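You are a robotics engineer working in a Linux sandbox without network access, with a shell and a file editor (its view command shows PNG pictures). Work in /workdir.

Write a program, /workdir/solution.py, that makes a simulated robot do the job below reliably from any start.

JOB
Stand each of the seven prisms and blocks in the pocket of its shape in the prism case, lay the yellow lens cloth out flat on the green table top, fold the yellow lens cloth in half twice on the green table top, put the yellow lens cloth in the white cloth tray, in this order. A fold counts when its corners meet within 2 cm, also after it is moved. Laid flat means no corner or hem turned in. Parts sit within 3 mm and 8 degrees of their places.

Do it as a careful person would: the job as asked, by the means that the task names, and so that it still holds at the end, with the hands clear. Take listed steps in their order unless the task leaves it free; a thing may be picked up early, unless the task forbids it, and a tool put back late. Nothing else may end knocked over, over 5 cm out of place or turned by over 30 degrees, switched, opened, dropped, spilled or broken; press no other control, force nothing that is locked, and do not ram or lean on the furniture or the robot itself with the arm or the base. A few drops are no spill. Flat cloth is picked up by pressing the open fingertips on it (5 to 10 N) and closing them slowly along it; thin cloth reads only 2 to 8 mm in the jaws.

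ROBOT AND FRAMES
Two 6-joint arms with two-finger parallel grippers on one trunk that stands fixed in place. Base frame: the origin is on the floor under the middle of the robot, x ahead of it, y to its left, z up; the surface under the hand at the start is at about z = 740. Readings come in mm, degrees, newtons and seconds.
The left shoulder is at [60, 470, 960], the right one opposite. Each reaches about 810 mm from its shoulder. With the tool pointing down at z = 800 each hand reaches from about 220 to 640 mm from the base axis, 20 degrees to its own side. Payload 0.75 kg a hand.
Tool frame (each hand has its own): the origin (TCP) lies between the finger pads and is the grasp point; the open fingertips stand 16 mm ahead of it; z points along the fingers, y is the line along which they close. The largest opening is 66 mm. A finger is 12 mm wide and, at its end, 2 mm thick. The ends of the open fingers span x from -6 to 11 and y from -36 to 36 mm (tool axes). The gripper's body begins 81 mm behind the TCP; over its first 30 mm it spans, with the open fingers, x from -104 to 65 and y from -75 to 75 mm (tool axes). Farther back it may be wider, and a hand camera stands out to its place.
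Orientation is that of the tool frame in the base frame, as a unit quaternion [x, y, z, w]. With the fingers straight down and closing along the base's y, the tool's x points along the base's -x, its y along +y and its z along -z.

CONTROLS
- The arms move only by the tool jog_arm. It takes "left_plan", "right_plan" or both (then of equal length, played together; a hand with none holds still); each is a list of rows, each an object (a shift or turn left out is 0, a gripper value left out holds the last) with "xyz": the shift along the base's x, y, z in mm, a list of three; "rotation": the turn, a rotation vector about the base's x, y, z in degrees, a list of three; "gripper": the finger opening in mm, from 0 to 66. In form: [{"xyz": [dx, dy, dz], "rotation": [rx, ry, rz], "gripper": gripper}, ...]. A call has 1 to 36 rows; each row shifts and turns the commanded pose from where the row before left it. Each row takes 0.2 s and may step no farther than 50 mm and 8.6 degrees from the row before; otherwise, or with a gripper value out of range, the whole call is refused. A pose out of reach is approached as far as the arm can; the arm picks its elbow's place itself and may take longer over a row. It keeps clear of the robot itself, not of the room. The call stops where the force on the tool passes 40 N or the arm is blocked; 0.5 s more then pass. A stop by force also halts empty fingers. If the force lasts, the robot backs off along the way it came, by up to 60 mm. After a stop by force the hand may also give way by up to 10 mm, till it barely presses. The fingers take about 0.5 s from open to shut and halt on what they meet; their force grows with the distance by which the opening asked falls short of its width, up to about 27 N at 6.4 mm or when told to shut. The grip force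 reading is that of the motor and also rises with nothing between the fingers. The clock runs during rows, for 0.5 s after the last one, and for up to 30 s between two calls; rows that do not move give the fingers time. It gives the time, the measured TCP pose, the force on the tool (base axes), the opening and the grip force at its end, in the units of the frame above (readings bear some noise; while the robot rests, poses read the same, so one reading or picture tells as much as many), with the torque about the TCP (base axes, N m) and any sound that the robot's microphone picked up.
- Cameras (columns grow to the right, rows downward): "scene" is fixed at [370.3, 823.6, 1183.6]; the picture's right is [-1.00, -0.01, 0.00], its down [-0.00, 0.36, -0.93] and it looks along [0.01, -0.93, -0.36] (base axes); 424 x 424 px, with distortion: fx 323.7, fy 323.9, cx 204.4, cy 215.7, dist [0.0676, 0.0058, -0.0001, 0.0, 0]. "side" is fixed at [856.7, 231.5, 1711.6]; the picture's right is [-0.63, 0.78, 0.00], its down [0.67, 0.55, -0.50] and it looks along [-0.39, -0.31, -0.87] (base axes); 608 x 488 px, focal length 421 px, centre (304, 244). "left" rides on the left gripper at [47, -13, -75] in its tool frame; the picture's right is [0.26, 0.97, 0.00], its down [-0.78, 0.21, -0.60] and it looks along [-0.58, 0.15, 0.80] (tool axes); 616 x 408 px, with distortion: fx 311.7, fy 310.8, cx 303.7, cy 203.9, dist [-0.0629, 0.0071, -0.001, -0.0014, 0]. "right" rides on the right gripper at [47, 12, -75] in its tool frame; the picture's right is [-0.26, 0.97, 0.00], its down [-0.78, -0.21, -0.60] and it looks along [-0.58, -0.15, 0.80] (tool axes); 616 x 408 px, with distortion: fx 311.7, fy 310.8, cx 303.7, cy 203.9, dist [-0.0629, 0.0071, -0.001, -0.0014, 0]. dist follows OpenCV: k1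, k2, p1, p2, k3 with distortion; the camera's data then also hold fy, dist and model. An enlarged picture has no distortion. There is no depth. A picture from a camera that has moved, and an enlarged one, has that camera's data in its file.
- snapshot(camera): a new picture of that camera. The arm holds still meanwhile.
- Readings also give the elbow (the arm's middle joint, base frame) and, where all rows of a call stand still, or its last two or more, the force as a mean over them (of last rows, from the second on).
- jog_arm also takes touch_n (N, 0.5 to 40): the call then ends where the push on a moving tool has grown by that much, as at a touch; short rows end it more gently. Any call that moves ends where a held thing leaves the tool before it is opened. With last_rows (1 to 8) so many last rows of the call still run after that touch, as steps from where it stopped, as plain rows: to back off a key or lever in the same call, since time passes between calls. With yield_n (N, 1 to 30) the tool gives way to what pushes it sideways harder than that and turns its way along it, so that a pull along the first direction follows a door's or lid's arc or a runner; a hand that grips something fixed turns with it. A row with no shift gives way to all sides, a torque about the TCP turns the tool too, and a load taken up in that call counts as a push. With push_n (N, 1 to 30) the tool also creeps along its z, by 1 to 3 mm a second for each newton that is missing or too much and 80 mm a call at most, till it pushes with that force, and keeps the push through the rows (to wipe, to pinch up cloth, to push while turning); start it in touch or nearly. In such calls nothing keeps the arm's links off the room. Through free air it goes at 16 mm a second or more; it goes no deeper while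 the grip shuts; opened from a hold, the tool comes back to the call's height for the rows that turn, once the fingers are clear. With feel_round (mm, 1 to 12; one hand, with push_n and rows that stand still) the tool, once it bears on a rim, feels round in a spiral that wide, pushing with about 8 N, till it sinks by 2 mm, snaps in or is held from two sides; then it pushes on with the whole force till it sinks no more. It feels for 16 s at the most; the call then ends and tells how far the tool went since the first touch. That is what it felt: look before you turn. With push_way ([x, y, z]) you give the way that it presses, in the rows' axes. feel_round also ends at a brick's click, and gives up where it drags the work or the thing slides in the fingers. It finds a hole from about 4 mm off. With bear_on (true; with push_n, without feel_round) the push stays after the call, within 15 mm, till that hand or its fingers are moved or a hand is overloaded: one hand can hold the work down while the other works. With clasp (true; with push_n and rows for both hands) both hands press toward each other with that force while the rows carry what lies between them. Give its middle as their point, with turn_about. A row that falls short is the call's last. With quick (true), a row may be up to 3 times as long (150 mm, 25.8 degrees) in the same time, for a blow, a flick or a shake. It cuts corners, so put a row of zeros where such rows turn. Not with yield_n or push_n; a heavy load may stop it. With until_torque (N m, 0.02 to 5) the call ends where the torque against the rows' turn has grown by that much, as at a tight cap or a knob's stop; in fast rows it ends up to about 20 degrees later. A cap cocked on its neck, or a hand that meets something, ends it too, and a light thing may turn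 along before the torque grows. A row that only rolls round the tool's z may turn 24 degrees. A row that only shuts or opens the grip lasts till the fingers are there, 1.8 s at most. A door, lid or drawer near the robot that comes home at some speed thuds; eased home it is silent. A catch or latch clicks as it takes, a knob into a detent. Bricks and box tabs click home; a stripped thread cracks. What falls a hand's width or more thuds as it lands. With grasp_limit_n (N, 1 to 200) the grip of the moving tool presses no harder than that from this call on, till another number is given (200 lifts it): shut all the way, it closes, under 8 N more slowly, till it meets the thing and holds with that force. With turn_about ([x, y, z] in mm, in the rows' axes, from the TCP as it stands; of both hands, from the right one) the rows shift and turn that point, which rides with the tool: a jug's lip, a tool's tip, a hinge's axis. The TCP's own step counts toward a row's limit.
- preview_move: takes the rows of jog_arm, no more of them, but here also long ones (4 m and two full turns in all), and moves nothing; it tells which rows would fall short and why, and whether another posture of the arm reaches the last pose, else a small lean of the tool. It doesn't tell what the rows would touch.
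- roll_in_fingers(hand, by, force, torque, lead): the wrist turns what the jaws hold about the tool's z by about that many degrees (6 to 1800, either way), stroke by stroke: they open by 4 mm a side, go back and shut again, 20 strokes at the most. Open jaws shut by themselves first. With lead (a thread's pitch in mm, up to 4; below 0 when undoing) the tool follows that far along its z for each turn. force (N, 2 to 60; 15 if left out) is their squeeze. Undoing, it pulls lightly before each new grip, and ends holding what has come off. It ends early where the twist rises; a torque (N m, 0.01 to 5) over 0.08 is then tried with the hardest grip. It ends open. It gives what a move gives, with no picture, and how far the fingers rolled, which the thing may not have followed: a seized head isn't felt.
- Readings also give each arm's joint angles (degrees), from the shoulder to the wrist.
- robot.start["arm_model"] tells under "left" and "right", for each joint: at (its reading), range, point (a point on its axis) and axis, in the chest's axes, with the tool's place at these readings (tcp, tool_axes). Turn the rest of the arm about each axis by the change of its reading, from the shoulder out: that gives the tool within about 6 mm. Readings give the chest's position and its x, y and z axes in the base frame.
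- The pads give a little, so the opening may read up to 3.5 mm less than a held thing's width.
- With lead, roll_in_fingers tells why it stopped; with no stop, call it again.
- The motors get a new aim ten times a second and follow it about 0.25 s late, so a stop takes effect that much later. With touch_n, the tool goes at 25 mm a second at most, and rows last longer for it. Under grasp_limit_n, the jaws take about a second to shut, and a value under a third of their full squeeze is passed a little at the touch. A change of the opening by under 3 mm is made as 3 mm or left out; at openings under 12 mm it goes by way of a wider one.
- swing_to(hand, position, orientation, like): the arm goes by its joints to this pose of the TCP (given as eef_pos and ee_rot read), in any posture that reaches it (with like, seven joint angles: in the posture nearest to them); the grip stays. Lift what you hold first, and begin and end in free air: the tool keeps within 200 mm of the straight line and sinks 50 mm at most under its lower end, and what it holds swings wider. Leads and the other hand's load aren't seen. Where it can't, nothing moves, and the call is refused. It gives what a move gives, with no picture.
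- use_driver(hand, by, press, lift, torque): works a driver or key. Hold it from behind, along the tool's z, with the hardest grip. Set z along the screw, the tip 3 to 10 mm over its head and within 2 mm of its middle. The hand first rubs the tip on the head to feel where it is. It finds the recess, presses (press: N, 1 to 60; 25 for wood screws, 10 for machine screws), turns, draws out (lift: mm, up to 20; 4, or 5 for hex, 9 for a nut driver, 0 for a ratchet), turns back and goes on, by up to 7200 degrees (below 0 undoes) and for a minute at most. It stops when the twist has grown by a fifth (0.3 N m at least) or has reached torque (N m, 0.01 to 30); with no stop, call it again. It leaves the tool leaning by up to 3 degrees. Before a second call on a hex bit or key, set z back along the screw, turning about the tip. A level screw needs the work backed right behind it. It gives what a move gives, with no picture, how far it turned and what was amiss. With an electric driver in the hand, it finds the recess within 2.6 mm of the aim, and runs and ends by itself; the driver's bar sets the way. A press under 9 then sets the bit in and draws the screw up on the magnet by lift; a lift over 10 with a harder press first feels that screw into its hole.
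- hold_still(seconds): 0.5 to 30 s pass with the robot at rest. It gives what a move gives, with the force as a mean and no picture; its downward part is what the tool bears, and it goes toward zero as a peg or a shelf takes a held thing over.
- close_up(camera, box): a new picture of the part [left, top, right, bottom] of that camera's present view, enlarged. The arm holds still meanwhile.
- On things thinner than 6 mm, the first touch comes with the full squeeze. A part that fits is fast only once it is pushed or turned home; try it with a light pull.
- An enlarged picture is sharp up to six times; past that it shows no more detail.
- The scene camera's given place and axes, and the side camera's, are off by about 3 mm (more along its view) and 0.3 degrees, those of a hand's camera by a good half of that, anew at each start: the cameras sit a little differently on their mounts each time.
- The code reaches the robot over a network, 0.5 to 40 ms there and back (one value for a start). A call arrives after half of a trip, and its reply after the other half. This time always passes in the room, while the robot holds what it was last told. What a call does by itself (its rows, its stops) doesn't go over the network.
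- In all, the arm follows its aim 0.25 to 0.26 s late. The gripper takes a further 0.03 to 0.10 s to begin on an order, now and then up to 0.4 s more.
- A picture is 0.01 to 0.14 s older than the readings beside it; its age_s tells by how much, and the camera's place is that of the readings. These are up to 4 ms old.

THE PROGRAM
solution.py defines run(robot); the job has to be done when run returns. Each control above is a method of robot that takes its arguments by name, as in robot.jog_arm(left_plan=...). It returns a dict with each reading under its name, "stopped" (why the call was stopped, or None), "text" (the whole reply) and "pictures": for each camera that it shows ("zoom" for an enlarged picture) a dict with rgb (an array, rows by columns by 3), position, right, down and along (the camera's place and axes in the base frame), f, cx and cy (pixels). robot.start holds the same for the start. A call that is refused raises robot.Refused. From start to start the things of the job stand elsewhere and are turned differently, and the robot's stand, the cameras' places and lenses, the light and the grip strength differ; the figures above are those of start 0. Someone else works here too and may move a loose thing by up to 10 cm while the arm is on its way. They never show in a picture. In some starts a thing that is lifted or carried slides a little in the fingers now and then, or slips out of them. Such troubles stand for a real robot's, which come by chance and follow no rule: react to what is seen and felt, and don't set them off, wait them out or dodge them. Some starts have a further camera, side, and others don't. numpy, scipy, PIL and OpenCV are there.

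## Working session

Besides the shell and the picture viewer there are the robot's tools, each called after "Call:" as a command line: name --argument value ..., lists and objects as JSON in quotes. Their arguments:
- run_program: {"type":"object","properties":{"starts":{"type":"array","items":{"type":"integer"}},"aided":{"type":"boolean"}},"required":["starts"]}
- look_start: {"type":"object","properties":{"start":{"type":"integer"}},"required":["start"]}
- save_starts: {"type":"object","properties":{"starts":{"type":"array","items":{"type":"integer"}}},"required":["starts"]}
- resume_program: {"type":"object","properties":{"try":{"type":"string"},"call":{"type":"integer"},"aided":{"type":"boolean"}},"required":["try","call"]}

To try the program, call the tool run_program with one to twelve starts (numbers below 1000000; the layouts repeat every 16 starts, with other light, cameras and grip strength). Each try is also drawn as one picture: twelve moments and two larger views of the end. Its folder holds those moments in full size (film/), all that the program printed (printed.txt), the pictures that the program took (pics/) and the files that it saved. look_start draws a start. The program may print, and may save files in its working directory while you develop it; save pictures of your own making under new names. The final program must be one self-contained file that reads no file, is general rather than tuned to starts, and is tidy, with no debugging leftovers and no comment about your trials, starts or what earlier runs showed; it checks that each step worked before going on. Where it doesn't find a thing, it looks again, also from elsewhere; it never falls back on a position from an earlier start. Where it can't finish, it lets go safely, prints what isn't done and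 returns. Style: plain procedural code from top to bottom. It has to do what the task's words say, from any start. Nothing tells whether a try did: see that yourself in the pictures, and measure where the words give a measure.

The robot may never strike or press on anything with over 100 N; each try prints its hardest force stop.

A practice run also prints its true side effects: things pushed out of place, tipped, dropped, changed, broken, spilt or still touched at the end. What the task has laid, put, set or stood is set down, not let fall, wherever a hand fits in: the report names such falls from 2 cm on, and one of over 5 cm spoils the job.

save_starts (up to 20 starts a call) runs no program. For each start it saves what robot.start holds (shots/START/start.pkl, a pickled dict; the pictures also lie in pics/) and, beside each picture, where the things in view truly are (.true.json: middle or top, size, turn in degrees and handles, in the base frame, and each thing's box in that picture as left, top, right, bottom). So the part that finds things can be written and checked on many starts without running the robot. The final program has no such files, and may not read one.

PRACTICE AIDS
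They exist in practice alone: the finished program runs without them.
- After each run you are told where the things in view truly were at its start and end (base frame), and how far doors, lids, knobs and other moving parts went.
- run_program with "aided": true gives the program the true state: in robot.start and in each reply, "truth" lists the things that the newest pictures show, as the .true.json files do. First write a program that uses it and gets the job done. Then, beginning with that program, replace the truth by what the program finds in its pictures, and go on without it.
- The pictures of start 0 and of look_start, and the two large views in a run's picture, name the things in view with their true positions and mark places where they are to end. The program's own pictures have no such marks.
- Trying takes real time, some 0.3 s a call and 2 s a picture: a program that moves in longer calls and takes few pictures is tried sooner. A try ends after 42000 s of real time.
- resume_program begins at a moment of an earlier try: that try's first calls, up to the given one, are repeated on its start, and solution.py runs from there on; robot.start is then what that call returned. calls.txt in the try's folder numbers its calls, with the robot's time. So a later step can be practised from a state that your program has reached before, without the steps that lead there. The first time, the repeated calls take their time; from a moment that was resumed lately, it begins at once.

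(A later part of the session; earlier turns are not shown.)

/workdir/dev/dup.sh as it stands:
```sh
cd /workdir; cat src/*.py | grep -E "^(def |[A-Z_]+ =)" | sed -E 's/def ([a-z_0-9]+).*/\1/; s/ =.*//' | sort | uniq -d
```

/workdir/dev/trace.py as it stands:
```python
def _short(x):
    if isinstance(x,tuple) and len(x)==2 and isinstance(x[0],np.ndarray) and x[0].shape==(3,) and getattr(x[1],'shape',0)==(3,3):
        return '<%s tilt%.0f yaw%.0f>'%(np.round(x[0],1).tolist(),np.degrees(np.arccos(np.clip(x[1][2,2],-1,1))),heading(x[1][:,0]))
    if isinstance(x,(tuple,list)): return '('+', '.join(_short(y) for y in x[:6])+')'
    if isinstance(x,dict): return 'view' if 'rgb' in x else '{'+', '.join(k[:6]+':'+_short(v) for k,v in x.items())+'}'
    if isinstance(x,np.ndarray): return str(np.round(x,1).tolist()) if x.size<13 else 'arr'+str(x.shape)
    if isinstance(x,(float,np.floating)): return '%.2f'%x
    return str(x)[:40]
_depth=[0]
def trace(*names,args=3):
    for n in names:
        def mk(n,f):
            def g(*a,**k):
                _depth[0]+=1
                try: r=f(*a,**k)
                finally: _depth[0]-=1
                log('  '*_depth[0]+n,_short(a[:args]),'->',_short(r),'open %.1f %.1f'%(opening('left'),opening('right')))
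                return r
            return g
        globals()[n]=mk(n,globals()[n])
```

```bash
cd /workdir && cp -r src src_v11 && wc -l src/*.py && cat dev/mk.sh && cat dev/cj.py | cut -c1-200
```

```text
   206 src/10_arm.py
   192 src/20_move.py
   133 src/30_see.py
   171 src/40_case.py
    76 src/45_calibrate.py
   221 src/50_prisms.py
   500 src/60_handle.py
   263 src/70_cloth.py
   351 src/80_fold.py
   204 src/82_stroke.py
   128 src/85_spread.py
   205 src/87_folds.py
   153 src/88_job.py
    74 src/90_start.py
  2877 total
#!/bin/bash
cd /workdir; cat src/*.py dev/hooks.py dev/trace.py "$@" > solution.py; python3 -m py_compile solution.py
dev/dup.sh
trace('calibrate_arm','pinch','lay_down','push_tray','scrape','swivel','flatten','fold_over','stow',args=0)
def TC(): return np.array(TRUTH['yellow lens cloth']['own_corners'])
def own():
    t=TRUTH.get('yellow lens cloth'); return t and (np.array(t['own_corners']).astype(int).tolist(),t['lies_open'],t['top_z'])
_pw=plan_way
def plan_way(*a):
    r=_pw(*a)
    if r is None: log('NO PLAN')
    return r
_sc=see_cloth
def see_cloth():
    world['tag']='watch'; o=_sc(); world['tag']=None
    if o is not None:
        sides,stray=shape_of(o,four_corners(o,0.)); log('SEE area',area_of(o)/9e4,sides.round(),stray,own())
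        if area_of(o)>7e4 and TRUTH:
            q=quadrangle(o,0.); T=TC(); s=''
            for k in range(4):
                j=np.linalg.norm(q[k]-T[:,:2],axis=1).argmin(); c=corner_of(o,q,k)
                s+=' | d%2d z%2d s%2d b%2d'%(np.linalg.norm(q[k]-T[j,:2]),T[j,2]-740,c['short'],c['blunt'])
            log('STATE',TRUTH['yellow lens cloth']['lies_open'],'t%d'%(TRUTH['yellow lens cloth']['top_z']-740),s,sides_of(q).round().astype(int),q.mean(0).round().astype(int),round(heading(pose_of(q)
    return o
_insp=inspect
def inspect(ch):
    world['tag']='hover'; r=_insp(ch); world['tag']=None
    log(' inspect',{h[0]:(w['corner']['at'].round().tolist(),r and r[h]['at'].round().tolist(),round(w['yaw']),w['lean'],round(w['cost'])) for h,w in ch.items()}); return r
_pc=press_and_close
def press_and_close(ch):
    T=TC() if TRUTH else np.zeros((4,3)); _pc(ch)
    for h,w in ch.items():
        d=np.linalg.norm(T[:,:2]-w['corner']['at'],axis=1); k=d.argmin(); R=turn(2,-w['corner']['inward']); c=lifted(w['corner']['at'],TABLE_Z)
        log('PINCH',h[0],w['corner'].get('plies',1),int(w['depth']),'off %d lean %d ang %d r %d'%(wrap(w['yaw']+90-w['corner']['inward'],180),w['lean'],w['corner']['angle'],reach_to(h,c)),'k%d d%d z%d
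PROBE=[True]
def probe(tag,hands):
    if tag.startswith('peek'): return peeks(tag,hands)
    if not PROBE[0]: return
    world['tag']='film:'+tag
    if tag=='tight':
        T=TC(); h=list(hands)[-1]; c=T[np.linalg.norm(T-tip(h),axis=1).argmin()]; look('scene',box_corners(lifted(c,750)+[-15,15,0],[35,35,10])); world['tag']=None; return
    for h in hands: look(h)
    if tag!='look': look('scene',box_corners(lifted(TC().mean(0),770),[130,160,40]))
    world['tag']='film:look' if tag=='look' else None
    if tag!='look': log('  probe',tag,TC().astype(int).tolist(),{h[0]:(tip(h).round().astype(int).tolist(),opening(h)) for h in hands})
def result(tag):
    if not TRUTH: return
    T=TC(); D=np.linalg.norm(T[:,None]-T[None],axis=2); VIEWS[-1]['result']=tag
    log('RES',tag,'max %.0f'%D.max(),['%d/%d: %+.0f %+.0f %+.0f'%(i,j,*(T[i]-T[j])) for i in range(4) for j in range(i) if D[i,j]<80])
def prepare(robot):
    wake_up(robot); locate_case(); swing('right',rest('right'),grip=66.)
    calibrate_arm('left',['left']); swing('left',rest('left')); calibrate_arm('right',['left','right'])
    for n in OUTLINES:
        if n in TRUTH: world['loose'][n]=(np.array(TRUTH[n]['centre']),np.eye(3))
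    clear_place(); checkpoint('cal')
def cloth_job(f=None):
    r=(f or fold_and_stow)(); log('FAILED',r); print(r)
    if r: put_down(world['place'])
    if not r: log('restored',restore_tray())
    result('end')
def run(robot): dev_run(robot,main)
_meas=measures
def measures(quad,outline,depth,length):
    r=_meas(quad,outline,depth,length); T=TC(); D=np.sort(np.linalg.norm(T[:,None]-T[None],axis=2),axis=1)
    worst=D[:,1].max() if length>200 else D.max(); log('   verdict',r,'true %.0f'%worst); return r or worst<40

def rel(tag,targets):
    if not TRUTH: return
    T=TC(); s=''
    for h,t in targets.items():
        s+=' |%s'%h[0]
        for a in range(4):
            d=turn(2,-t['inward'])@(T[a]-lifted(t['at'],741))
            if np.linalg.norm(d)<70: s+=' %d:%+d %+d z%d'%(a,*d.round())
    log('  REL',tag,s)
def low_view(p,h):
    o=[(p-back*bearing(h+e)+(38.-p[2]+740)*UP,h+e+ACROSS['right']*CAMYAW,lean,2*abs(e)+1.5*(110-back)) for back in (110.,90.,70.,50.) for e in (0,-12,12) for lean in (-15,0,15,30)]
    w=stances('right',[x for x in o if tip_pose(*x[:3])[0][0]>205.],66.)
    return w[0]['q'] if w else None
CAMYAW=10.
def peeks(tag,ks):
    if not ks: return
    outline,quad=see_quadrangle(); VIEWS[-1]['quad']=(tag,quad,outline)
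    for k in ks:
        c=corner_of(outline,quad,k); p=pinch_point(c,12.)+4*UP
        if 'tray' in tag: p=p+3*UP
        step_aside(['left'])
        for off,tilt in ((0,8),(-45,55),(0,52),(45,55)):
            q=viewpoint('right',p,210.,sight_line(c['inward']+off,tilt),(300,120)) if tilt<10 else low_view(p,c['inward']+off)
            if q is not None and swing('right',q,TABLE_Z+45.,grip=66.):
                world['tag']='film:'+tag; look('right',box_corners(p+8*bearing(c['inward']),[36,36,5])); VIEWS[-1]['peek']=(tag,k,off,tilt,c,quad); world['tag']=None
        rel(tag,{'right':c})
```

```bash
cd /workdir && cat dev/e85.py | cut -c1-220; cat src/90_start.py src/88_job.py
```

```text
# tipping test first, then cloth cycles
PROBE[0]=False
trace('pick','set_down',args=1)
_probe=probe
def probe(tag,x):
    if tag=='spread':
        side,c,n,s=x; T=TC(); D=np.linalg.norm(T[:,None]-T[None],axis=2).max(); D2=np.linalg.norm(T[:,None,:2]-T[None,:,:2],axis=2).max()
        where='tray' if np.linalg.norm(c['at']-world['tray'][0][:2])<150 else 'packet'
        VIEWS[-1]['peek']=('peek '+where,0,int(side),52,c,None); log('SPREAD',where,int(side),'tips',n,'est',np.round(s),'true %.0f/%.0f'%(D,D2))
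    elif tag=='push': world['tag']='film:push'; look('left'); world['tag']=None
def state(name):
    t=TRUTH[name]; p=world['loose'].get(name)
    return t['centre'],t['tilt'],p and (_short(p),round(heading(-p[1][2])))
_sc2=see_cloth
def see_cloth():
    if world['readings']['clock']>LIMIT+100 and world.get('phase')=='spread': raise RuntimeError('time')
    return _sc2()
_spr=spread_cloth
def spread_cloth():
    world['phase']='spread'; r=_spr(); world['phase']='fold'; return r
_cm=corners_meet
def corners_meet(k,w):
    r=_cm(k,w if k==1 else 40.); log('MEET',k,r); return r
LIMIT=900
def main(robot):
    wake_up(robot); get_ready(); name='triangular prism'
    if TRUTH[name]['tilt']>60:
        survey(False); log('CASE',state(name)); move_prism(name,way_round(name,world['loose'][name]),True); log('CASE',state(name))
    for n in OUTLINES:
        if n in TRUTH: world['loose'][n]=(np.array(TRUTH[n]['centre']),np.eye(3))
    clear_place(); checkpoint('cal')
    for k in range(9):
        log('OUT',fold_and_stow(17.)); put_down(world['place'])
        if world['readings']['clock']>LIMIT-200: break
    log('restored',restore_tray())


# ---------------------------------------------------------------- the job

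TIME_ALLOWED = 8000.0


def wake_up(robot):
    start = robot.start
    world.update(robot=robot, sightings=[], stay=0, case=None, loose={}, seated={}, missed=[],
                 lenses={camera: as_view(picture) for camera, picture in start["pictures"].items()})
    for hand in HANDS:
        shoulder = np.array(start["arm_model"][hand]["point"][1]) + [0.0, 0.0, start["chest position"][2]]
        world[hand] = {"shoulder": shoulder, "calibration": np.zeros(len(CALIBRATION_SPREAD)), "slack": np.zeros(6)}
        world[hand]["q"] = read_joints(hand, start)
        world[hand]["mount"] = compose(inverse(tool(hand)), world["lenses"][hand]["pose"])
    take_readings(start)


def get_ready():
    """Find the case and calibrate both arms on it. Tells whether it was found."""
    if not locate_case():
        return False
    for k, hand in enumerate(HANDS):
        step_aside([HANDS[1 - k]])
        if not calibrate_arm(hand, HANDS[:k + 1]) and locate_case():
            calibrate_arm(hand, HANDS[:k + 1])
    step_aside(["right"])
    return True


def do_cloth(done):
    """Spread, fold and stow the cloth, anew where a step has failed; the check on its corners eases as time goes by."""
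    if not clear_place():
        return
    checkpoint("cal")
    for _ in range(25):
        steps = fold_and_stow(16.0 + (world["readings"]["clock"] / 3000.0) ** 3)
        log("OUT", steps)
        done[1:] = [steps > k for k in range(3)]
        put_down(world["place"])
        if steps == 3 or world["readings"]["clock"] > TIME_ALLOWED:
            break
    if not restore_tray():
        print("The cloth tray does not stand where it stood.")


def clear_hands():
    """Lower what a hand still holds till it touches, let go of it and take both hands up."""
    for hand in HANDS:
        if opening(hand) > 0.8 and world["readings"][hand + "_gripper_force"] > 4.0:
            move({hand: [shifted(tool(hand), (TABLE_Z + 8.0 - tip(hand)[2]) * UP)]}, 5.0, touch_n=15.0)
            release([hand], opening(hand) + 16.0)
        move({hand: [shifted(tool(hand), max(0.0, TABLE_Z + 70.0 - tip(hand)[2]) * UP)]}, 15.0)
    step_aside(HANDS)


def run(robot):
    steps = ("standing all prisms and blocks in their pockets", "laying the cloth out flat",
             "folding the cloth twice with its corners meeting", "putting the cloth in the tray")
    done = [False] * len(steps)
    wake_up(robot)
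    try:
        if get_ready():
            checkpoint("ready")
            done[0] = stand_prisms()
            checkpoint("prisms")
            do_cloth(done)
    except robot.Refused as refusal:
        print("The robot refused a move:", refusal)
    finally:
        clear_hands()
    for step in itertools.compress(steps, np.logical_not(done)):
        print("Not done:", step)


def see_tray():
    """Find the tray anew, where it was or elsewhere. Tells whether it was found."""
    views = []
    for spot in (world["tray"][0], (420, -250), (420, -500), (420, 30)):
        views += watch(spot)
        found = find_tray(views)
        if found:
            world["tray"] = found
            return True
    return False


def shift_tray(travel):
    """Push the tray along the table and look where it has got to."""
    step_aside(["left"])
    push_tray(travel)
    world["tray"] = shifted(world["tray"], travel)
    see_tray()
    log("tray", world["tray"][0], heading(world["tray"][1][:, 0]))


def restore_tray():
    """Push the tray back to where it stood. Tells whether it stands there."""
    see_tray()
    for _ in range(3):
        travel = world["tray's home"] - world["tray"][0]
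        if abs(travel[1]) > 15.0:
            shift_tray(travel)
    return np.linalg.norm(world["tray's home"] - world["tray"][0]) < 45.0


def clear_place():
    """Push the tray aside and choose a place for the flat cloth. Tells whether the tray was found."""
    views = watch((420, -350)) + watch((420, 30))
    cloth, green, seen = chart(views)
    world.update(tray=find_tray(views), cloth=MAP[cloth].mean(axis=0) if cloth.any() else np.array([580.0, -300.0, TABLE_Z]))
    if world["tray"] is None:
        world["tray"] = np.array([420.0, -400.0, TABLE_Z]), np.eye(3)
        if not see_tray():
            return False
    vacated = region_of(rectangle(world["tray"], TRAY_SIDE + 50.0, TRAY_SIDE + 50.0))
    room = depth_in(ndimage.binary_closing(green | cloth | vacated | ~seen, np.ones((3, 3))))
    on_table = (green | cloth)[150:450, :70].sum(axis=0) > 0.3 * seen[150:450, :70].sum(axis=0)
    world.update({"place": choose_place(room), "edge": MAP[0, :70, 0][~on_table].max(initial=150.0) + 3.0, "tray's home": world["tray"][0]})
    log("edge", world["edge"])
    log("place", world["place"][0], heading(world["place"][1][:, 0]), "tray", world["tray"][0], heading(world["tray"][1][:, 0]))
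    make_room()
    return True


def make_room():
    """Push the tray to the right of the cloth's place, if it does not stand there."""
    border = world["place"][0][1] - CLOTH_SIDE / 2 - 155.0
    for _ in range(3):
        x, excess = world["tray"][0][0], rectangle(world["tray"], TRAY_SIDE, TRAY_SIDE)[:, 1].max() - border
        if excess > 12.0:
            shift_tray(np.array([np.clip(x, 370.0, 420.0) - x, -excess, 0.0]))


def bring(goal, width):
    """Slide the cloth to a point, square to the robot and with its long sides pointing ahead. Gives its quadrangle there,
    or None if it has not got its full depth and this width then."""
    for attempt in range(5):
        outline, quad = see_quadrangle()
        if outline is None:
            return None
        here, (depth, across, _, _) = pose_of(quad), sides_of(quad)
        there, off = (goal, turn(2, -90.0 * (across > 1.3 * depth))), here[0] - goal
        near = -15.0 < off[0] < 22.0 and abs(off[1]) < 24.0 and reach_to("left", quad[0]) < 706.0
        if attempt == 4 or (near and gap(here, there)[1] < 9.0):
            break
        if width == CLOTH_SIDE:
            draw(here, there)
        else:
            spots, halfway = np.outer([1, -1], (-40.0, 90.0) if across > depth else (0.0, 52.0)), blend(here, there, 0.5)
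            if not slide(here, there, spots) and slide(here, halfway, spots):
                slide(halfway, there, spots)
    return quad if measures(quad, outline, CLOTH_SIDE, width) else None


def fold(goal, plies):
    """Fold the cloth in half at a point of the table. Tells whether it has half its depth then."""
    for attempt in range(4):
        quad = bring(goal, CLOTH_SIDE / plies)
        result("brought")
        checkpoint("brought%d" % plies)
        if quad is None:
            return False
        if fold_over([corner_of(quad, quad, k) for k in range(4)], plies, attempt):
            break
        if any(map(has_cloth, HANDS)):
            return False
    outline, quad = see_quadrangle()
    return outline is not None and measures(quad, outline, CLOTH_SIDE / 2, CLOTH_SIDE / plies)


def second_fold(within):
    """Turn the cloth that is folded once, smooth its open corners and, if they meet within a distance, fold it again.
    Tells whether that worked."""
    goal = np.array([400.0, min(world["place"][0][1] + 70.0, -100.0), TABLE_Z])
    quad = bring(goal, CLOTH_SIDE / 2)
    if quad is None:
        return False
    for k in (2, 3):
        smooth(corner_of(quad, quad, k))
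    checkpoint("smooth strip")
    return corners_meet((3, 2), CLOTH_SIDE, within) and fold(goal, 2)


def corners_meet(open_ones, depth, within):
    """Tells whether the folded cloth has this depth, and its layers' tips meet within a distance at its open corners."""
    outline, quad = see_quadrangle()
    result({(3,): "fold2", (1,): "stowed", (3, 2): "strip"}[open_ones])
    if outline is None or not measures(quad, outline, depth, CLOTH_SIDE / 2):
        return False
    corners = [dict(corner_of(outline, quad, k), doubt=0.0) for k in open_ones]
    met = all(corner_spread(corner) <= within for corner in corners)
    world["open corners"] = [] if met else corners
    return met


def stow_packet():
    """Put the folded cloth in the tray. Tells whether it is seen to lie within the rim."""
    see_tray()
    make_room()
    for attempt in range(2):
        outline, quad = see_quadrangle()
        if outline is None or not measures(quad, outline, CLOTH_SIDE / 2, CLOTH_SIDE / 2):
            break
        if stow(quad, attempt):
            outline = see_cloth() if see_tray() else None
            log("  in tray", map_at(depth_in(tray_region()), outline).min())
            return outline is not None and map_at(depth_in(tray_region()), outline).min() > -3.0
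        if has_cloth("right"):
            break
    return False


def fold_and_stow(within):
    """One go at the cloth, from whatever state it is in, with its corners to meet within a distance. Gives the number
    of steps that are done: laying it flat, folding it and putting it in the tray."""
    if not spread_cloth():
        return 0
    result("flat")
    checkpoint("flat")
    if not (fold(world["place"][0], 1) and second_fold(within - 1.0) and corners_meet((3,), CLOTH_SIDE / 2, within + 2.0)):
        return 1
    checkpoint("packet")
    if not stow_packet():
        return 2
    return 3 if corners_meet((1,), CLOTH_SIDE / 2, within) else 1
```

```bash
cd /workdir && cat src/70_cloth.py src/87_folds.py
```

```text
# ---------------------------------------------------------------- seeing the cloth and the tray

CLOTH_SIDE, TRAY_SIDE, TRAY_HEIGHT = 290.0, 210.0, 25.0
MAP_STEP = 2.0
MAP = grid_on((150, -800), (950, 600), MAP_STEP, TABLE_Z + 1.5)
SQUARE = np.array([[1.0, 1], [-1, 1], [-1, -1], [1, -1]]) / 2


def cloth_mask(view):
    """What is yellow in a picture, with the pale sheen on the ridges within it."""
    r, g, b = np.moveaxis(cv2.GaussianBlur(view["rgb"], (0, 0), 0.6) + 4.0, -1, 0).clip(1.0)
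    yellow = r * g / (b * b) * (r > 0.9 * g) * (r < 1.55 * g) * (g > 35)
    width = int(view["focal"] / 36) * 2 + 1
    within = cv2.morphologyEx((yellow > 3.0).astype(np.uint8), cv2.MORPH_CLOSE, np.ones((width, width), np.uint8))
    return (within > 0) & (yellow > 1.8)


def largest_patch(mask):
    labels = ndimage.label(mask)[0]
    return ndimage.binary_fill_holes(labels == 1 + np.bincount(labels.ravel(), minlength=2)[1:].argmax())


def depth_in(region):
    """How far each cell of the map lies inside a region; below zero outside it."""
    inner, outer = (cv2.distanceTransform(part.astype(np.uint8), cv2.DIST_L2, 5) for part in (region, ~region))
    return (inner - outer - np.where(region, 0.5, -0.5)).clip(-500, 500) * MAP_STEP


def map_at(values, points):
    cells = (np.asarray(points, float)[..., :2] - MAP[0, 0, :2]) / MAP_STEP
    return ndimage.map_coordinates(values, [cells[..., 1], cells[..., 0]], order=1, mode="nearest")


def region_of(polygon):
    cells = (np.asarray(polygon)[:, :2] - MAP[0, 0, :2]) / MAP_STEP * 16
    return cv2.fillPoly(np.zeros(MAP.shape[:2], np.uint8), [cells.round().astype(np.int32)], 1, shift=4) > 0


def outline_of(region):
    """Points round a region of the map, counter-clockwise and 2 mm apart."""
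    contours = cv2.findContours(region.astype(np.uint8), cv2.RETR_EXTERNAL, cv2.CHAIN_APPROX_NONE)[0]
    line = max(contours, key=len)[::-1, 0] * MAP_STEP + MAP[0, 0, :2]
    line = ndimage.gaussian_filter1d(line, 0.8, axis=0, mode="wrap")
    line = np.r_[line, line[:1]]
    marks = np.r_[0.0, np.cumsum(np.linalg.norm(np.diff(line, axis=0), axis=1))]
    return np.array([np.interp(np.arange(0.0, marks[-1] - 1.0, 2.0), marks, axis) for axis in line.T]).T


def rectangle(place, length, width):
    """The corners of a level rectangle round a pose, counter-clockwise from its far left one."""
    return apply(place, np.c_[SQUARE * [length, width], np.zeros(4)])


def tray_region():
    return region_of(rectangle(world["tray"], TRAY_SIDE, TRAY_SIDE))


def swing_all(goals, floor=TABLE_Z + 70.0, grip=66.0):
    """Take hands through free air to their joints, together."""
    tracks = {hand: swing_track(hand, q, floor, ()) for hand, q in goals.items()}
    follow(pace(tracks, 45.0), {hand: [grip] for hand in goals})
    return all(gap(tool(hand), tool_at(hand, q))[0] < 15.0 or swing(hand, q, floor) for hand, q in goals.items())


def rest(hand):
    return posture_for(hand, (world[hand]["shoulder"] + [280.0, 0.0, 60.0], pointing(0.0, 15.0)))


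def step_aside(hands):
    for hand in hands:
        if np.abs(world[hand]["q"] - rest(hand)).max() > 5.0:
            swing(hand, rest(hand))


def reach_to(hand, point):
    return np.linalg.norm(np.asarray(point)[..., :2] - world[hand]["shoulder"][:2], axis=-1)


def watch(spot):
    """Pictures of a spot of the table from high above, taken by the hands that are near enough."""
    target, goals = lifted(spot, TABLE_Z), {}
    near = sorted(HANDS, key=lambda hand: reach_to(hand, target))
    near = near if reach_to(near[1], target) <= 770.0 else near[:1]
    for hand in near:
        outward = heading(target - world[hand]["shoulder"])
        options = (viewpoint(hand, target, distance, sight_line(outward, tilt), (305, 95 + 50 * len(near)), outward)
                   for distance, tilt in ((510.0, 18.0), (460.0, 5.0), (435.0, -8.0), (380.0, -15.0)))
        goals[hand] = next((q for q in options if q is not None), None)
    near = [hand for hand in near if goals[hand] is not None]
    if len(near) == 2 and apart({hand: {"q": q, "pose": tool_at(hand, q), "gape": 66.0} for hand, q in goals.items()}) < 30.0:
        near = near[:1]
    swing_all({hand: goals[hand] if hand in near else rest(hand) for hand in HANDS})
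    return [look(hand) for hand in near]


def chart(views, region=True):
    """Maps of the cloth within a region, of the bare table and of all that the views show."""
    yellow, seen = share_seen(views, [cloth_mask(view) for view in views], MAP)
    green = share_seen(views, [table_and_glass(view)[0] for view in views], MAP)[0]
    return largest_patch(region & (yellow > np.maximum(0.3, 1.1 * green))), green > 0.3, seen > 0.5


def see_cloth():
    """The cloth's outline, from as many views as it takes to see all of it; None if it is nowhere on the table."""
    views, spot, outline = [], world["cloth"], None
    elsewhere = [(450, -50), (520, -380), (520, 250), (680, -250), (420, -600), (420, 550)]
    for _ in range(7):
        views += watch(spot)
        cloth, _, seen = chart(views)
        if cloth.sum() * MAP_STEP ** 2 < 5000.0:
            spot = elsewhere[0]
            elsewhere = elsewhere[1:] + [spot]
            continue
        outline, world["cloth"] = outline_of(cloth), MAP[cloth].mean(axis=0)
        cut = outline[map_at(depth_in(seen), outline) < 3.0]
        if len(cut) < 3:
            break
        spot = cut[np.linalg.norm(cut - spot[:2], axis=1).argmax()]
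    return outline


def area_of(outline):
    return cv2.contourArea(outline.astype(np.float32))


def four_corners(outline, out):
    """An outline's corners as a rectangle's, counter-clockwise from the far left one as seen along the heading `out`."""
    yaw = out + wrap(cv2.minAreaRect(outline.astype(np.float32))[2] - out, 90.0)
    return [{"at": outline[(outline @ bearing(yaw + angle)[:2]).argmax()], "inward": yaw + angle + 180.0, "angle": 90.0}
            for angle in (45.0, 135.0, 225.0, 315.0)]


def shape_of(outline, corners):
    """The lengths of the left, near, right and far side between four corners, and how far the outline strays from them."""
    points = np.array([corner["at"] for corner in corners])
    stray = max(abs(cv2.pointPolygonTest(points.astype(np.float32), point, True)) for point in outline.tolist())
    return np.linalg.norm(np.roll(points, -1, axis=0) - points, axis=1), stray


def quadrangle(outline, out):
    """Where straight lines along an outline's four sides meet, counter-clockwise from the far left as seen along `out`."""
    ends, lines = np.array([corner["at"] for corner in four_corners(outline, out)]), []
    for first, last in zip(ends, np.roll(ends, -1, axis=0)):
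        length, along = np.linalg.norm(last - first), unit(last - first)
        x, y = np.array([along, [-along[1], along[0]]]) @ (outline - (first + last) / 2).T
        own = (np.abs(x) < 0.5 * length - 14.0) & (np.abs(y) < 35.0)
        dx, dy, *point = cv2.fitLine((outline[own] if own.sum() > 5 else np.array([first, last])).astype(np.float32),
                                     cv2.DIST_HUBER, 1.5, 0.01, 0.01).ravel()
        lines.append([-dy, dx, dy * point[0] - dx * point[1]])
    meetings = np.cross(np.roll(lines, 1, axis=0), lines)
    return meetings[:, :2] / (meetings[:, 2:] + 1e-9)


def corner_of(outline, quad, k):
    """A corner of the cloth's quadrangle, with how far the cloth stops short of it and how blunt it is there."""
    inward = heading(unit(quad[k - 1] - quad[k]) + unit(quad[(k + 1) % 4] - quad[k]))
    depth, across = ((outline - quad[k]) @ turn(2, inward)[:2, :2]).T
    return {"at": quad[k], "inward": inward, "angle": 90.0, "short": depth.min(), "blunt": np.ptp(across[depth < depth.min() + 9.0]) - 18.0}


def frame_of(spot):
    return lifted(spot["at"], TABLE_Z), turn(2, spot["inward"])


def find_tip(hand, corner, within, height=2.0):
    """The cloth's corner near a given one, as a hand's camera shows it, and whether the table shows beyond it.
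    None if no cloth lies there."""
    view, frame = look(hand), frame_of(corner)
    grid, free = grid_on((-within, -within), (within, within), 0.5, height), ~finger_mask(view)
    yellow = sample(cloth_mask(view) & free, project(view, apply(frame, grid))) > 0.5
    points = grid[largest_patch(yellow) & yellow]
    if len(points) < 120:
        return None
    foremost = points[points[:, 0] < points[:, 0].min() + 20.0]
    point = np.array([foremost[:, 0].max() - 0.5 * np.sqrt(len(foremost)), foremost[:, 1].mean(), 0.0])
    beyond = apply(frame, point + grid_on((-3, -4), (0, 5), 1.0, height))
    return dict(corner, at=apply(frame, point)[:2], plain=sample(free, project(view, beyond)).min() > 0.5)


def innermost_line(strength):
    """The row in each column of a line of strong cells that runs right across a picture, as far down as one does."""
    gain, steps = strength * np.linspace(1.0, 4.0, len(strength))[:, None], np.arange(-4, 5)
    totals, bend = [gain[:, 0]], -0.03 * steps ** 2
    for column in gain.T[1:]:
        totals.append(column + ndimage.grey_dilation(totals[-1], structure=bend))
    rows = [totals.pop().argmax()]
    for total in totals[::-1]:
        near = np.clip(rows[-1] + steps, 0, len(total) - 1)
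        rows.append(near[(total[near] + bend).argmax()])
    return np.array(rows[::-1])


def layer_tips(view, corner):
    """The tips of the layers at a corner of the folded cloth: those on its outline, and that of the innermost hem."""
    grid = apply(frame_of(corner), grid_on((-30, -40), (65, 40), 0.25, 4.0)).transpose(1, 0, 2)
    pixels = project(view, grid)
    yellow, seen = sample(cloth_mask(view), pixels) > 0.5, inside(view, pixels, 12.0)
    if not yellow.any() or yellow[seen].all():
        return np.zeros((0, 3))
    red, _, blue = np.log(np.moveaxis(sample(view["rgb"], pixels), -1, 0) + 20.0)
    tint = cv2.GaussianBlur(red - blue, (0, 0), 1.2)
    tinted = tint > (np.median(tint[yellow]) + np.median(tint[seen & ~yellow])) / 2
    cloth = largest_patch(tinted | yellow & (red > np.median(red[yellow]) - 0.1))
    step = ndimage.gaussian_filter(np.where(cloth | yellow, red, 3.5), 1.6, order=(1, 0)).clip(0)
    hem = innermost_line(seen * np.minimum(ndimage.white_tophat(step, (17, 1)) / 0.012, 1.0) ** 2)
    rim = np.where(cloth.any(axis=0), cloth.argmax(axis=0), len(cloth) - 1)
    peaks = np.concatenate([find_peaks(slope * np.arange(len(rim)) - rim, prominence=3.0)[0] for slope in (-0.3, 0.3)])
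    peaks, top = peaks[rim[peaks] < rim.min() + 100], ndimage.uniform_filter1d(hem.astype(float), 5).argmin()
    return np.r_[grid[rim[peaks], peaks], [grid[hem[top], top]]]


def pose_of(quad):
    return lifted(quad.mean(axis=0), TABLE_Z), turn(2, heading(quad[0] + quad[3] - quad[1] - quad[2]))


def sides_of(quad):
    return np.linalg.norm(np.roll(quad, -1, axis=0) - quad, axis=1)


def find_tray(views):
    """The pose of the tray's floor, by matching a white square on the green; None if the views do not show it."""
    greens = [table_and_glass(view)[0] for view in views]
    whites = [(view["rgb"].min(axis=2) > 85) & ~green & ~cloth_mask(view) for view, green in zip(views, greens)]
    white, green = (share_seen(views, masks, MAP + (TRAY_HEIGHT - 4.0) * UP)[0] for masks in (whites, greens))
    evidence, half, best = np.float32(white * (MAP[..., 0] > 200.0) - green), 90, (0.0, None)
    for yaw in np.arange(-45.0, 45.0, 1.5):
        pattern = np.zeros((2 * half + 1, 2 * half + 1), np.float32)
        for side, value in ((TRAY_SIDE + 40.0, -1.0), (TRAY_SIDE, 1.0), (TRAY_SIDE - 70.0, 0.3)):
            corners = (SQUARE @ turn(2, yaw)[:2, :2].T * side / MAP_STEP + half) * 16
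            cv2.fillPoly(pattern, [corners.round().astype(np.int32)], value, shift=4)
        _, score, _, (x, y) = cv2.minMaxLoc(cv2.filter2D(evidence, -1, pattern / np.abs(pattern).sum()))
        if score > best[0]:
            best = (score, (lifted(MAP[y, x], TABLE_Z + 3.0), turn(2, yaw)))
    return best[1] if best[0] > 0.4 else None


def corners_along(outline):
    """The convex corners of an outline, each with its place, inward bisector and angle."""
    def angles(reach):
        ahead, behind = np.roll(outline, -reach, axis=0) - outline, np.roll(outline, reach, axis=0) - outline
        return np.degrees(np.arctan2(behind[:, 1], behind[:, 0]) - np.arctan2(ahead[:, 1], ahead[:, 0])) % 360, ahead

    wide, ahead = angles(14)
    fine = angles(6)[0]
    blunt = wide + fine
    peaks = np.flatnonzero((blunt == ndimage.minimum_filter1d(blunt, 21, mode="wrap")) & (wide < 150))
    return [{"at": outline[k], "inward": heading(ahead[k]) + wide[k] / 2, "angle": wide[k],
             "doubt": abs(wide[k] - 92.0) + 0.7 * abs(fine[k] - 98.0)} for k in peaks]


def choose_place(room):
    """The pose at which the flat cloth has room on the table, within reach of both hands."""
    clear = depth_in(~region_of(rectangle(world["case"], *2 * CASE_HALF[:2])))
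    middles = grid_on((390, -220), (425, 5), 5.0, TABLE_Z).reshape(-1, 1, 3)
    rim = middles + along_outline(SQUARE * 295.0, 20.0, 0.0)[0]
    nearest = map_at(clear, rim).min(axis=1)
    cost = 2.0 * (30.0 - map_at(room, rim[:, rim[0, :, 0] > 280.0]).min(axis=1)).clip(0)
    cost += 3.0 * (30.0 - nearest).clip(0) + 0.3 * (70.0 - nearest).clip(0) - 0.5 * middles[:, 0, 0]
    reach = reach_to("left", middles + [147.0, 147.0, 0.0])[:, 0]
    cost += 0.1 * reach + 0.4 * (reach - 670.0).clip(0) + 10.0 * (reach - 700.0).clip(0)
    return middles[cost.argmin(), 0], np.eye(3)


# ---------------------------------------------------------------- folding the cloth

# The way of a corner that is folded over: its advance and its height, as shares of the whole distance.
ARCH = [(0.03, 0.09), (0.14, 0.2), (0.32, 0.31), (0.52, 0.35), (0.7, 0.31), (0.83, 0.215), (0.915, 0.135), (0.97, 0.07),
        (1.01, 0.0)]
# How far beside its target a corner of one ply or two is set. This shares out what the outer layer loses on its
# way round the second crease.
ALLOWANCE = {1: (-2.0, 4.0, 0.0), 2: (4.0, 1.0, 0.0)}


def see_quadrangle():
    """The cloth's outline and its quadrangle, seen from above; two times None if there is none."""
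    outline = see_cloth()
    return outline, None if outline is None else quadrangle(outline, 0.0)


def measures(quad, outline, depth, length):
    """Tells whether the cloth is a rectangle of about this depth, ahead of the robot, and this length."""
    excess = sides_of(quad) - [depth, length, depth, length]
    stray = shape_of(outline, [{"at": corner} for corner in quad])[1]
    log("MEASURES", sides_of(quad).round(), round(stray))
    return excess.min() > -22.0 and excess.max() < 18.0 and stray < 18.0


def convey(ways, speed=14.0):
    """Lead hands that hold the cloth through poses, going on where a wrinkle gives in the jaws. Tells whether they
    got through with it."""
    for _ in range(3):
        through = move(ways, speed)
        if through or not all(map(has_cloth, ways)):
            break
        ways = {hand: way[-1:] for hand, way in ways.items()}
    return through and all(map(has_cloth, ways))


def bite_of(way):
    """Where the fingertips hold the cloth, in the frame of the pinched corner."""
    return apply(inverse(frame_of(way["corner"])), way.get("touch", pinch_point(way["corner"], 25.0)))


def arch(way):
    """Poses that carry a pinched corner over and set it on its target. On the way the hand tilts outward and changes
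    its lean."""
    corner, target, (tilt, lean), bite = way["corner"], way["target"], way["turn"], bite_of(way)
    off = closing_way(corner, way["yaw"]) - corner["inward"]
    first, last = apply(frame_of(corner), bite), apply(frame_of(target), bite * [1, -1, 1]) + ALLOWANCE[corner["plies"]]
    spin, poses = wrap(target["inward"] - corner["inward"] + 180.0) - 2 * off, []
    for t, (x, z) in zip(np.linspace(0.0, 1.0, len(ARCH)), ARCH):
        R = turn(2, t * spin) @ way["pose"][1] @ turn(1, t * (way["lean"] - lean))
        R = to_matrix(t * t * tilt * bearing(target["inward"] - off - 90.0)) @ R
        poses.append((first + x * (last - first) + (z * np.linalg.norm(last - first) + 8.0 + 6.0 * abs(R[2, 0])) * UP - R @ TIP, R))
    return poses


def corner_stances(hand, corner, facing):
    """Stances for pinching a corner along its bisector, at best with the camera looking toward the heading `facing`."""
    return pinch_stances(hand, corner, lambda yaw: 0.5 * abs(closing_way(corner, yaw) - corner["inward"])
                         + 25.0 * (abs(wrap(yaw - facing)) > 90.0))


def landing(hand, way):
    """A stance on a corner, with the best way for the hand to set that corner on its target; None if there is none."""
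    turns, points = itertools.product((30, 15, 0), (0, 15, 30, 40, 47)), things()
    for cost, tilt, lean in sorted((0.2 * abs(lean - way["lean"]) - 0.3 * tilt, tilt, lean) for tilt, lean in turns):
        poses = arch(dict(way, turn=(tilt, lean)))
        if apply(poses[-1], BODY_CORNERS)[:, 2].min() > TABLE_Z + 14.0 and clearance(poses[-1], 24.0, points) > 8.0:
            away = shifted(poses[-1], 20.0 * UP - 18.0 * bearing(way["target"]["inward"]))
            track = straight_track(hand, poses + [away], way["q"], 1)
            if track is not None:
                return dict(way, cost=way["cost"] + cost + min(effort(hand, poses[-1])[1], 60.0), turn=(tilt, lean),
                            end={"q": track[-2], "pose": poses[-1], "gape": 24.0})
    return None


def folding_stances(near, far):
    """Stances of both hands on the near corners from which they can set them on the far ones; None if there are none."""
    options = {}
    for hand in HANDS:
        ways = (landing(hand, dict(way, target=far[hand]))
                for way in corner_stances(hand, near[hand], 90.0 * ACROSS[hand])[:12])
        options[hand] = sorted(filter(None, ways), key=lambda way: way["cost"])
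    return next((ways for ways in joint_stances(options) if apart({hand: way["end"] for hand, way in ways.items()}) > 15.0), None)


def leave_corners(corners):
    """Open the fingers on corners that have been set down, and lift them off outward, clear of the layers below."""
    move({hand: [shifted(tool(hand), 8.0 * abs(tool(hand)[1][2, 1]) * UP)] for hand in corners}, 2.0)
    set_grips({hand: 16.0 for hand in corners}, 3)
    ways = {}
    for hand, corner in corners.items():
        pose, out = tool(hand), -bearing(corner["inward"])
        options = [[shifted(pose, shift) for shift in (6.0 * UP + 0.6 * far * out, 20.0 * UP + far * out, 40.0 * UP + far * out - 15.0 * pose[1][:, 2])]
                   for far in (18.0, 9.0, 0.0, -9.0)]
        ways[hand] = next((way for way in options if straight_track(hand, way) is not None), options[-1])
    move(ways, 6.0)


def left_lying(hand, way):
    """Raise a pinched corner and look under it. Gives the corner of a layer that has stayed on the table, or None."""
    aside = 28.0 * bearing(way["corner"]["inward"]) - (4.0 + 0.7 * way["lean"]) * bearing(way["yaw"])
    convey({hand: [shifted(tool(hand), 48.0 * UP + aside)]}, 10.0)
    probe("under", [hand])
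    return find_tip(hand, way["corner"], 38.0)


def take_all_layers(chosen, attempt):
    """Pinch the cloth at these stances. Where the right hand misses a layer, it lays what it has got on that layer's
    corner, and the hands let go. Tells whether they hold all layers."""
    if not pinch(chosen, attempt):
        return False
    pose, corner = tool("right"), chosen["right"]["corner"]
    lying = left_lying("right", chosen["right"])
    log("  lying", lying and apply(inverse(frame_of(corner)), lifted(lying["at"], TABLE_Z)).round())
    rel("under", {"right": corner})
    if lying is None:
        return True
    convey({"right": [shifted(pose, lifted(lying["at"] - corner["at"], z)) for z in (20.0, 7.0)]}, 8.0)
    release(chosen)
    tread({"right": lying})
    return False


def take_aim(hand, way):
    """The way of a held corner, with its target where the hand's camera shows it."""
    seen = find_tip(hand, way["target"], 40.0, 3.0 * way["corner"]["plies"] - 1.0)
    log("  aim", hand, seen and (seen["at"] - way["target"]["at"]).round(), seen and seen["plain"])
    return seen and seen["plain"] and landing(hand, dict(way, target=seen)) or way


def fold_over(corners, plies, attempt):
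    """Lay the cloth's near corners on its far ones. Tells whether the hands got through."""
    near = {hand: dict(corner, plies=plies) for hand, corner in zip(HANDS, corners[1:3])}
    chosen = folding_stances(near, dict(zip(HANDS, corners[0::3])))
    log(" fold", chosen and {h[0]: (round(w["yaw"]), w["lean"], w["turn"], round(w["cost"])) for h, w in chosen.items()})
    if chosen is None or not (pinch(chosen) if plies == 1 else take_all_layers(chosen, attempt)):
        return False
    if not convey({hand: arch(way)[:6] for hand, way in chosen.items()}):
        return False
    chosen = {hand: take_aim(hand, way) for hand, way in chosen.items()}
    if not convey({hand: arch(way)[6:] for hand, way in chosen.items()}, 10.0):
        return False
    settle({hand: arch(way)[-1] for hand, way in chosen.items()}, 1.5, 2)
    far = {hand: way["target"] for hand, way in chosen.items()}
    leave_corners(far)
    rel("let go", far)
    if plies == 2:
        smooth(far["right"])
    world["cloth"] = lifted(np.mean([corner["at"] for corner in far.values()], axis=0) - [CLOTH_SIDE / 4, 0.0], TABLE_Z)
    return True


def corner_spread(corner):
    """How far apart the layers' tips lie at a corner of the folded cloth, as the right hand's camera shows them from
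    low down and from higher up. Infinite if it shows no tip but the uppermost."""
    step_aside(["left"])
    spreads, middle = [], pinch_point(corner, 18.0) + 5.0 * UP
    handy = np.sign(wrap(heading(middle - world["right"]["shoulder"]) - corner["inward"]))
    for side, distance in ((40.0, 120.0), (5.0, 45.0)):
        options = [(middle + 35.0 * UP - back * bearing(sight), sight + 10.0, lean, 2.0 * abs(off) + abs(back + 1.5 * lean - distance))
                   for back, off, lean in itertools.product((110, 90, 72, 56), (0, -12, 12, 24, 36), (-15, 0, 15, 30))
                   for sight in [corner["inward"] + handy * (side + off)]]
        ways = [way for way in stances("right", options, 66.0) if way["pose"][0][0] > 205.0]
        if ways and swing("right", ways[0]["q"], TABLE_Z + 45.0, grip=66.0):
            view = look("right", box_corners(middle, [36, 36, 5]))
            tips = np.cross(layer_tips(view, corner), unit(middle - view["pose"][0]))
            spreads.append(pdist(tips).max(initial=0.0))
            probe("spread", (side, corner, len(tips), spreads[-1:]))
    return max(spreads) if max(spreads, default=0.0) > 1.8 else np.inf


def towing_turns(points, out):
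    """By how much a packet has turned at each point of the way along which its corner, pointing along `out`, is towed."""
    tail, headings = points[0] - 90.0 * bearing(out), []
    for point in points:
        headings.append(heading(point - tail))
        tail = point - 90.0 * bearing(headings[-1])
    return np.unwrap(wrap(np.array(headings) - out), period=360.0)


def stow(quad, attempt):
    """Pinch the packet at its closed corner, where all layers are joined, and tow it over the rim into the tray.
    Tells whether the hand got through."""
    corner = dict(corner_of(quad, quad, 1), plies=2)
    round_turn = pinch_point(corner, 33.0) + [[0, 0, 12], [-40, 0, 14], [-80, -30, 14], [-105, -80, 14], [-112, -140, 14]]
    over_rim = apply(world["tray"], [[-75, 185, 14], [-75, 155, 48], [-75, 100, 54], [-68, 22, 50], [-45, -38, 44],
                                     [0, -60, 36], [44, -61, 26], [44, -61, 10]])
    points = np.concatenate([round_turn, over_rim])
    turns = towing_turns(points, corner["inward"] + 180.0)
    ways = [way for way in pinch_stances("right", corner, lambda yaw: 0.5 * abs(wrap(yaw + 110.0))) if way["q"][5] > 0.0]
    step_aside(["left"])
    log(" stow", ways and (round(ways[0]["yaw"]), ways[0]["lean"], round(ways[0]["cost"])), turns.round())
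    if not ways or not pinch({"right": ways[0]}, attempt):
        return False
    yaws = np.maximum(corner["inward"] - 90.0 + turns, ways[0]["yaw"])
    world["cloth"] = world["tray"][0]
    for part in (slice(0, 2), slice(2, 6), slice(6, 9), slice(9, 12), slice(12, None)):
        if not lead({"right": points[part]}, {"right": yaws[part]}, 12.0):
            return False
        probe("down", [])
        result("tow")
    release(["right"])
    probe("let go", ["right"])
    return True
```

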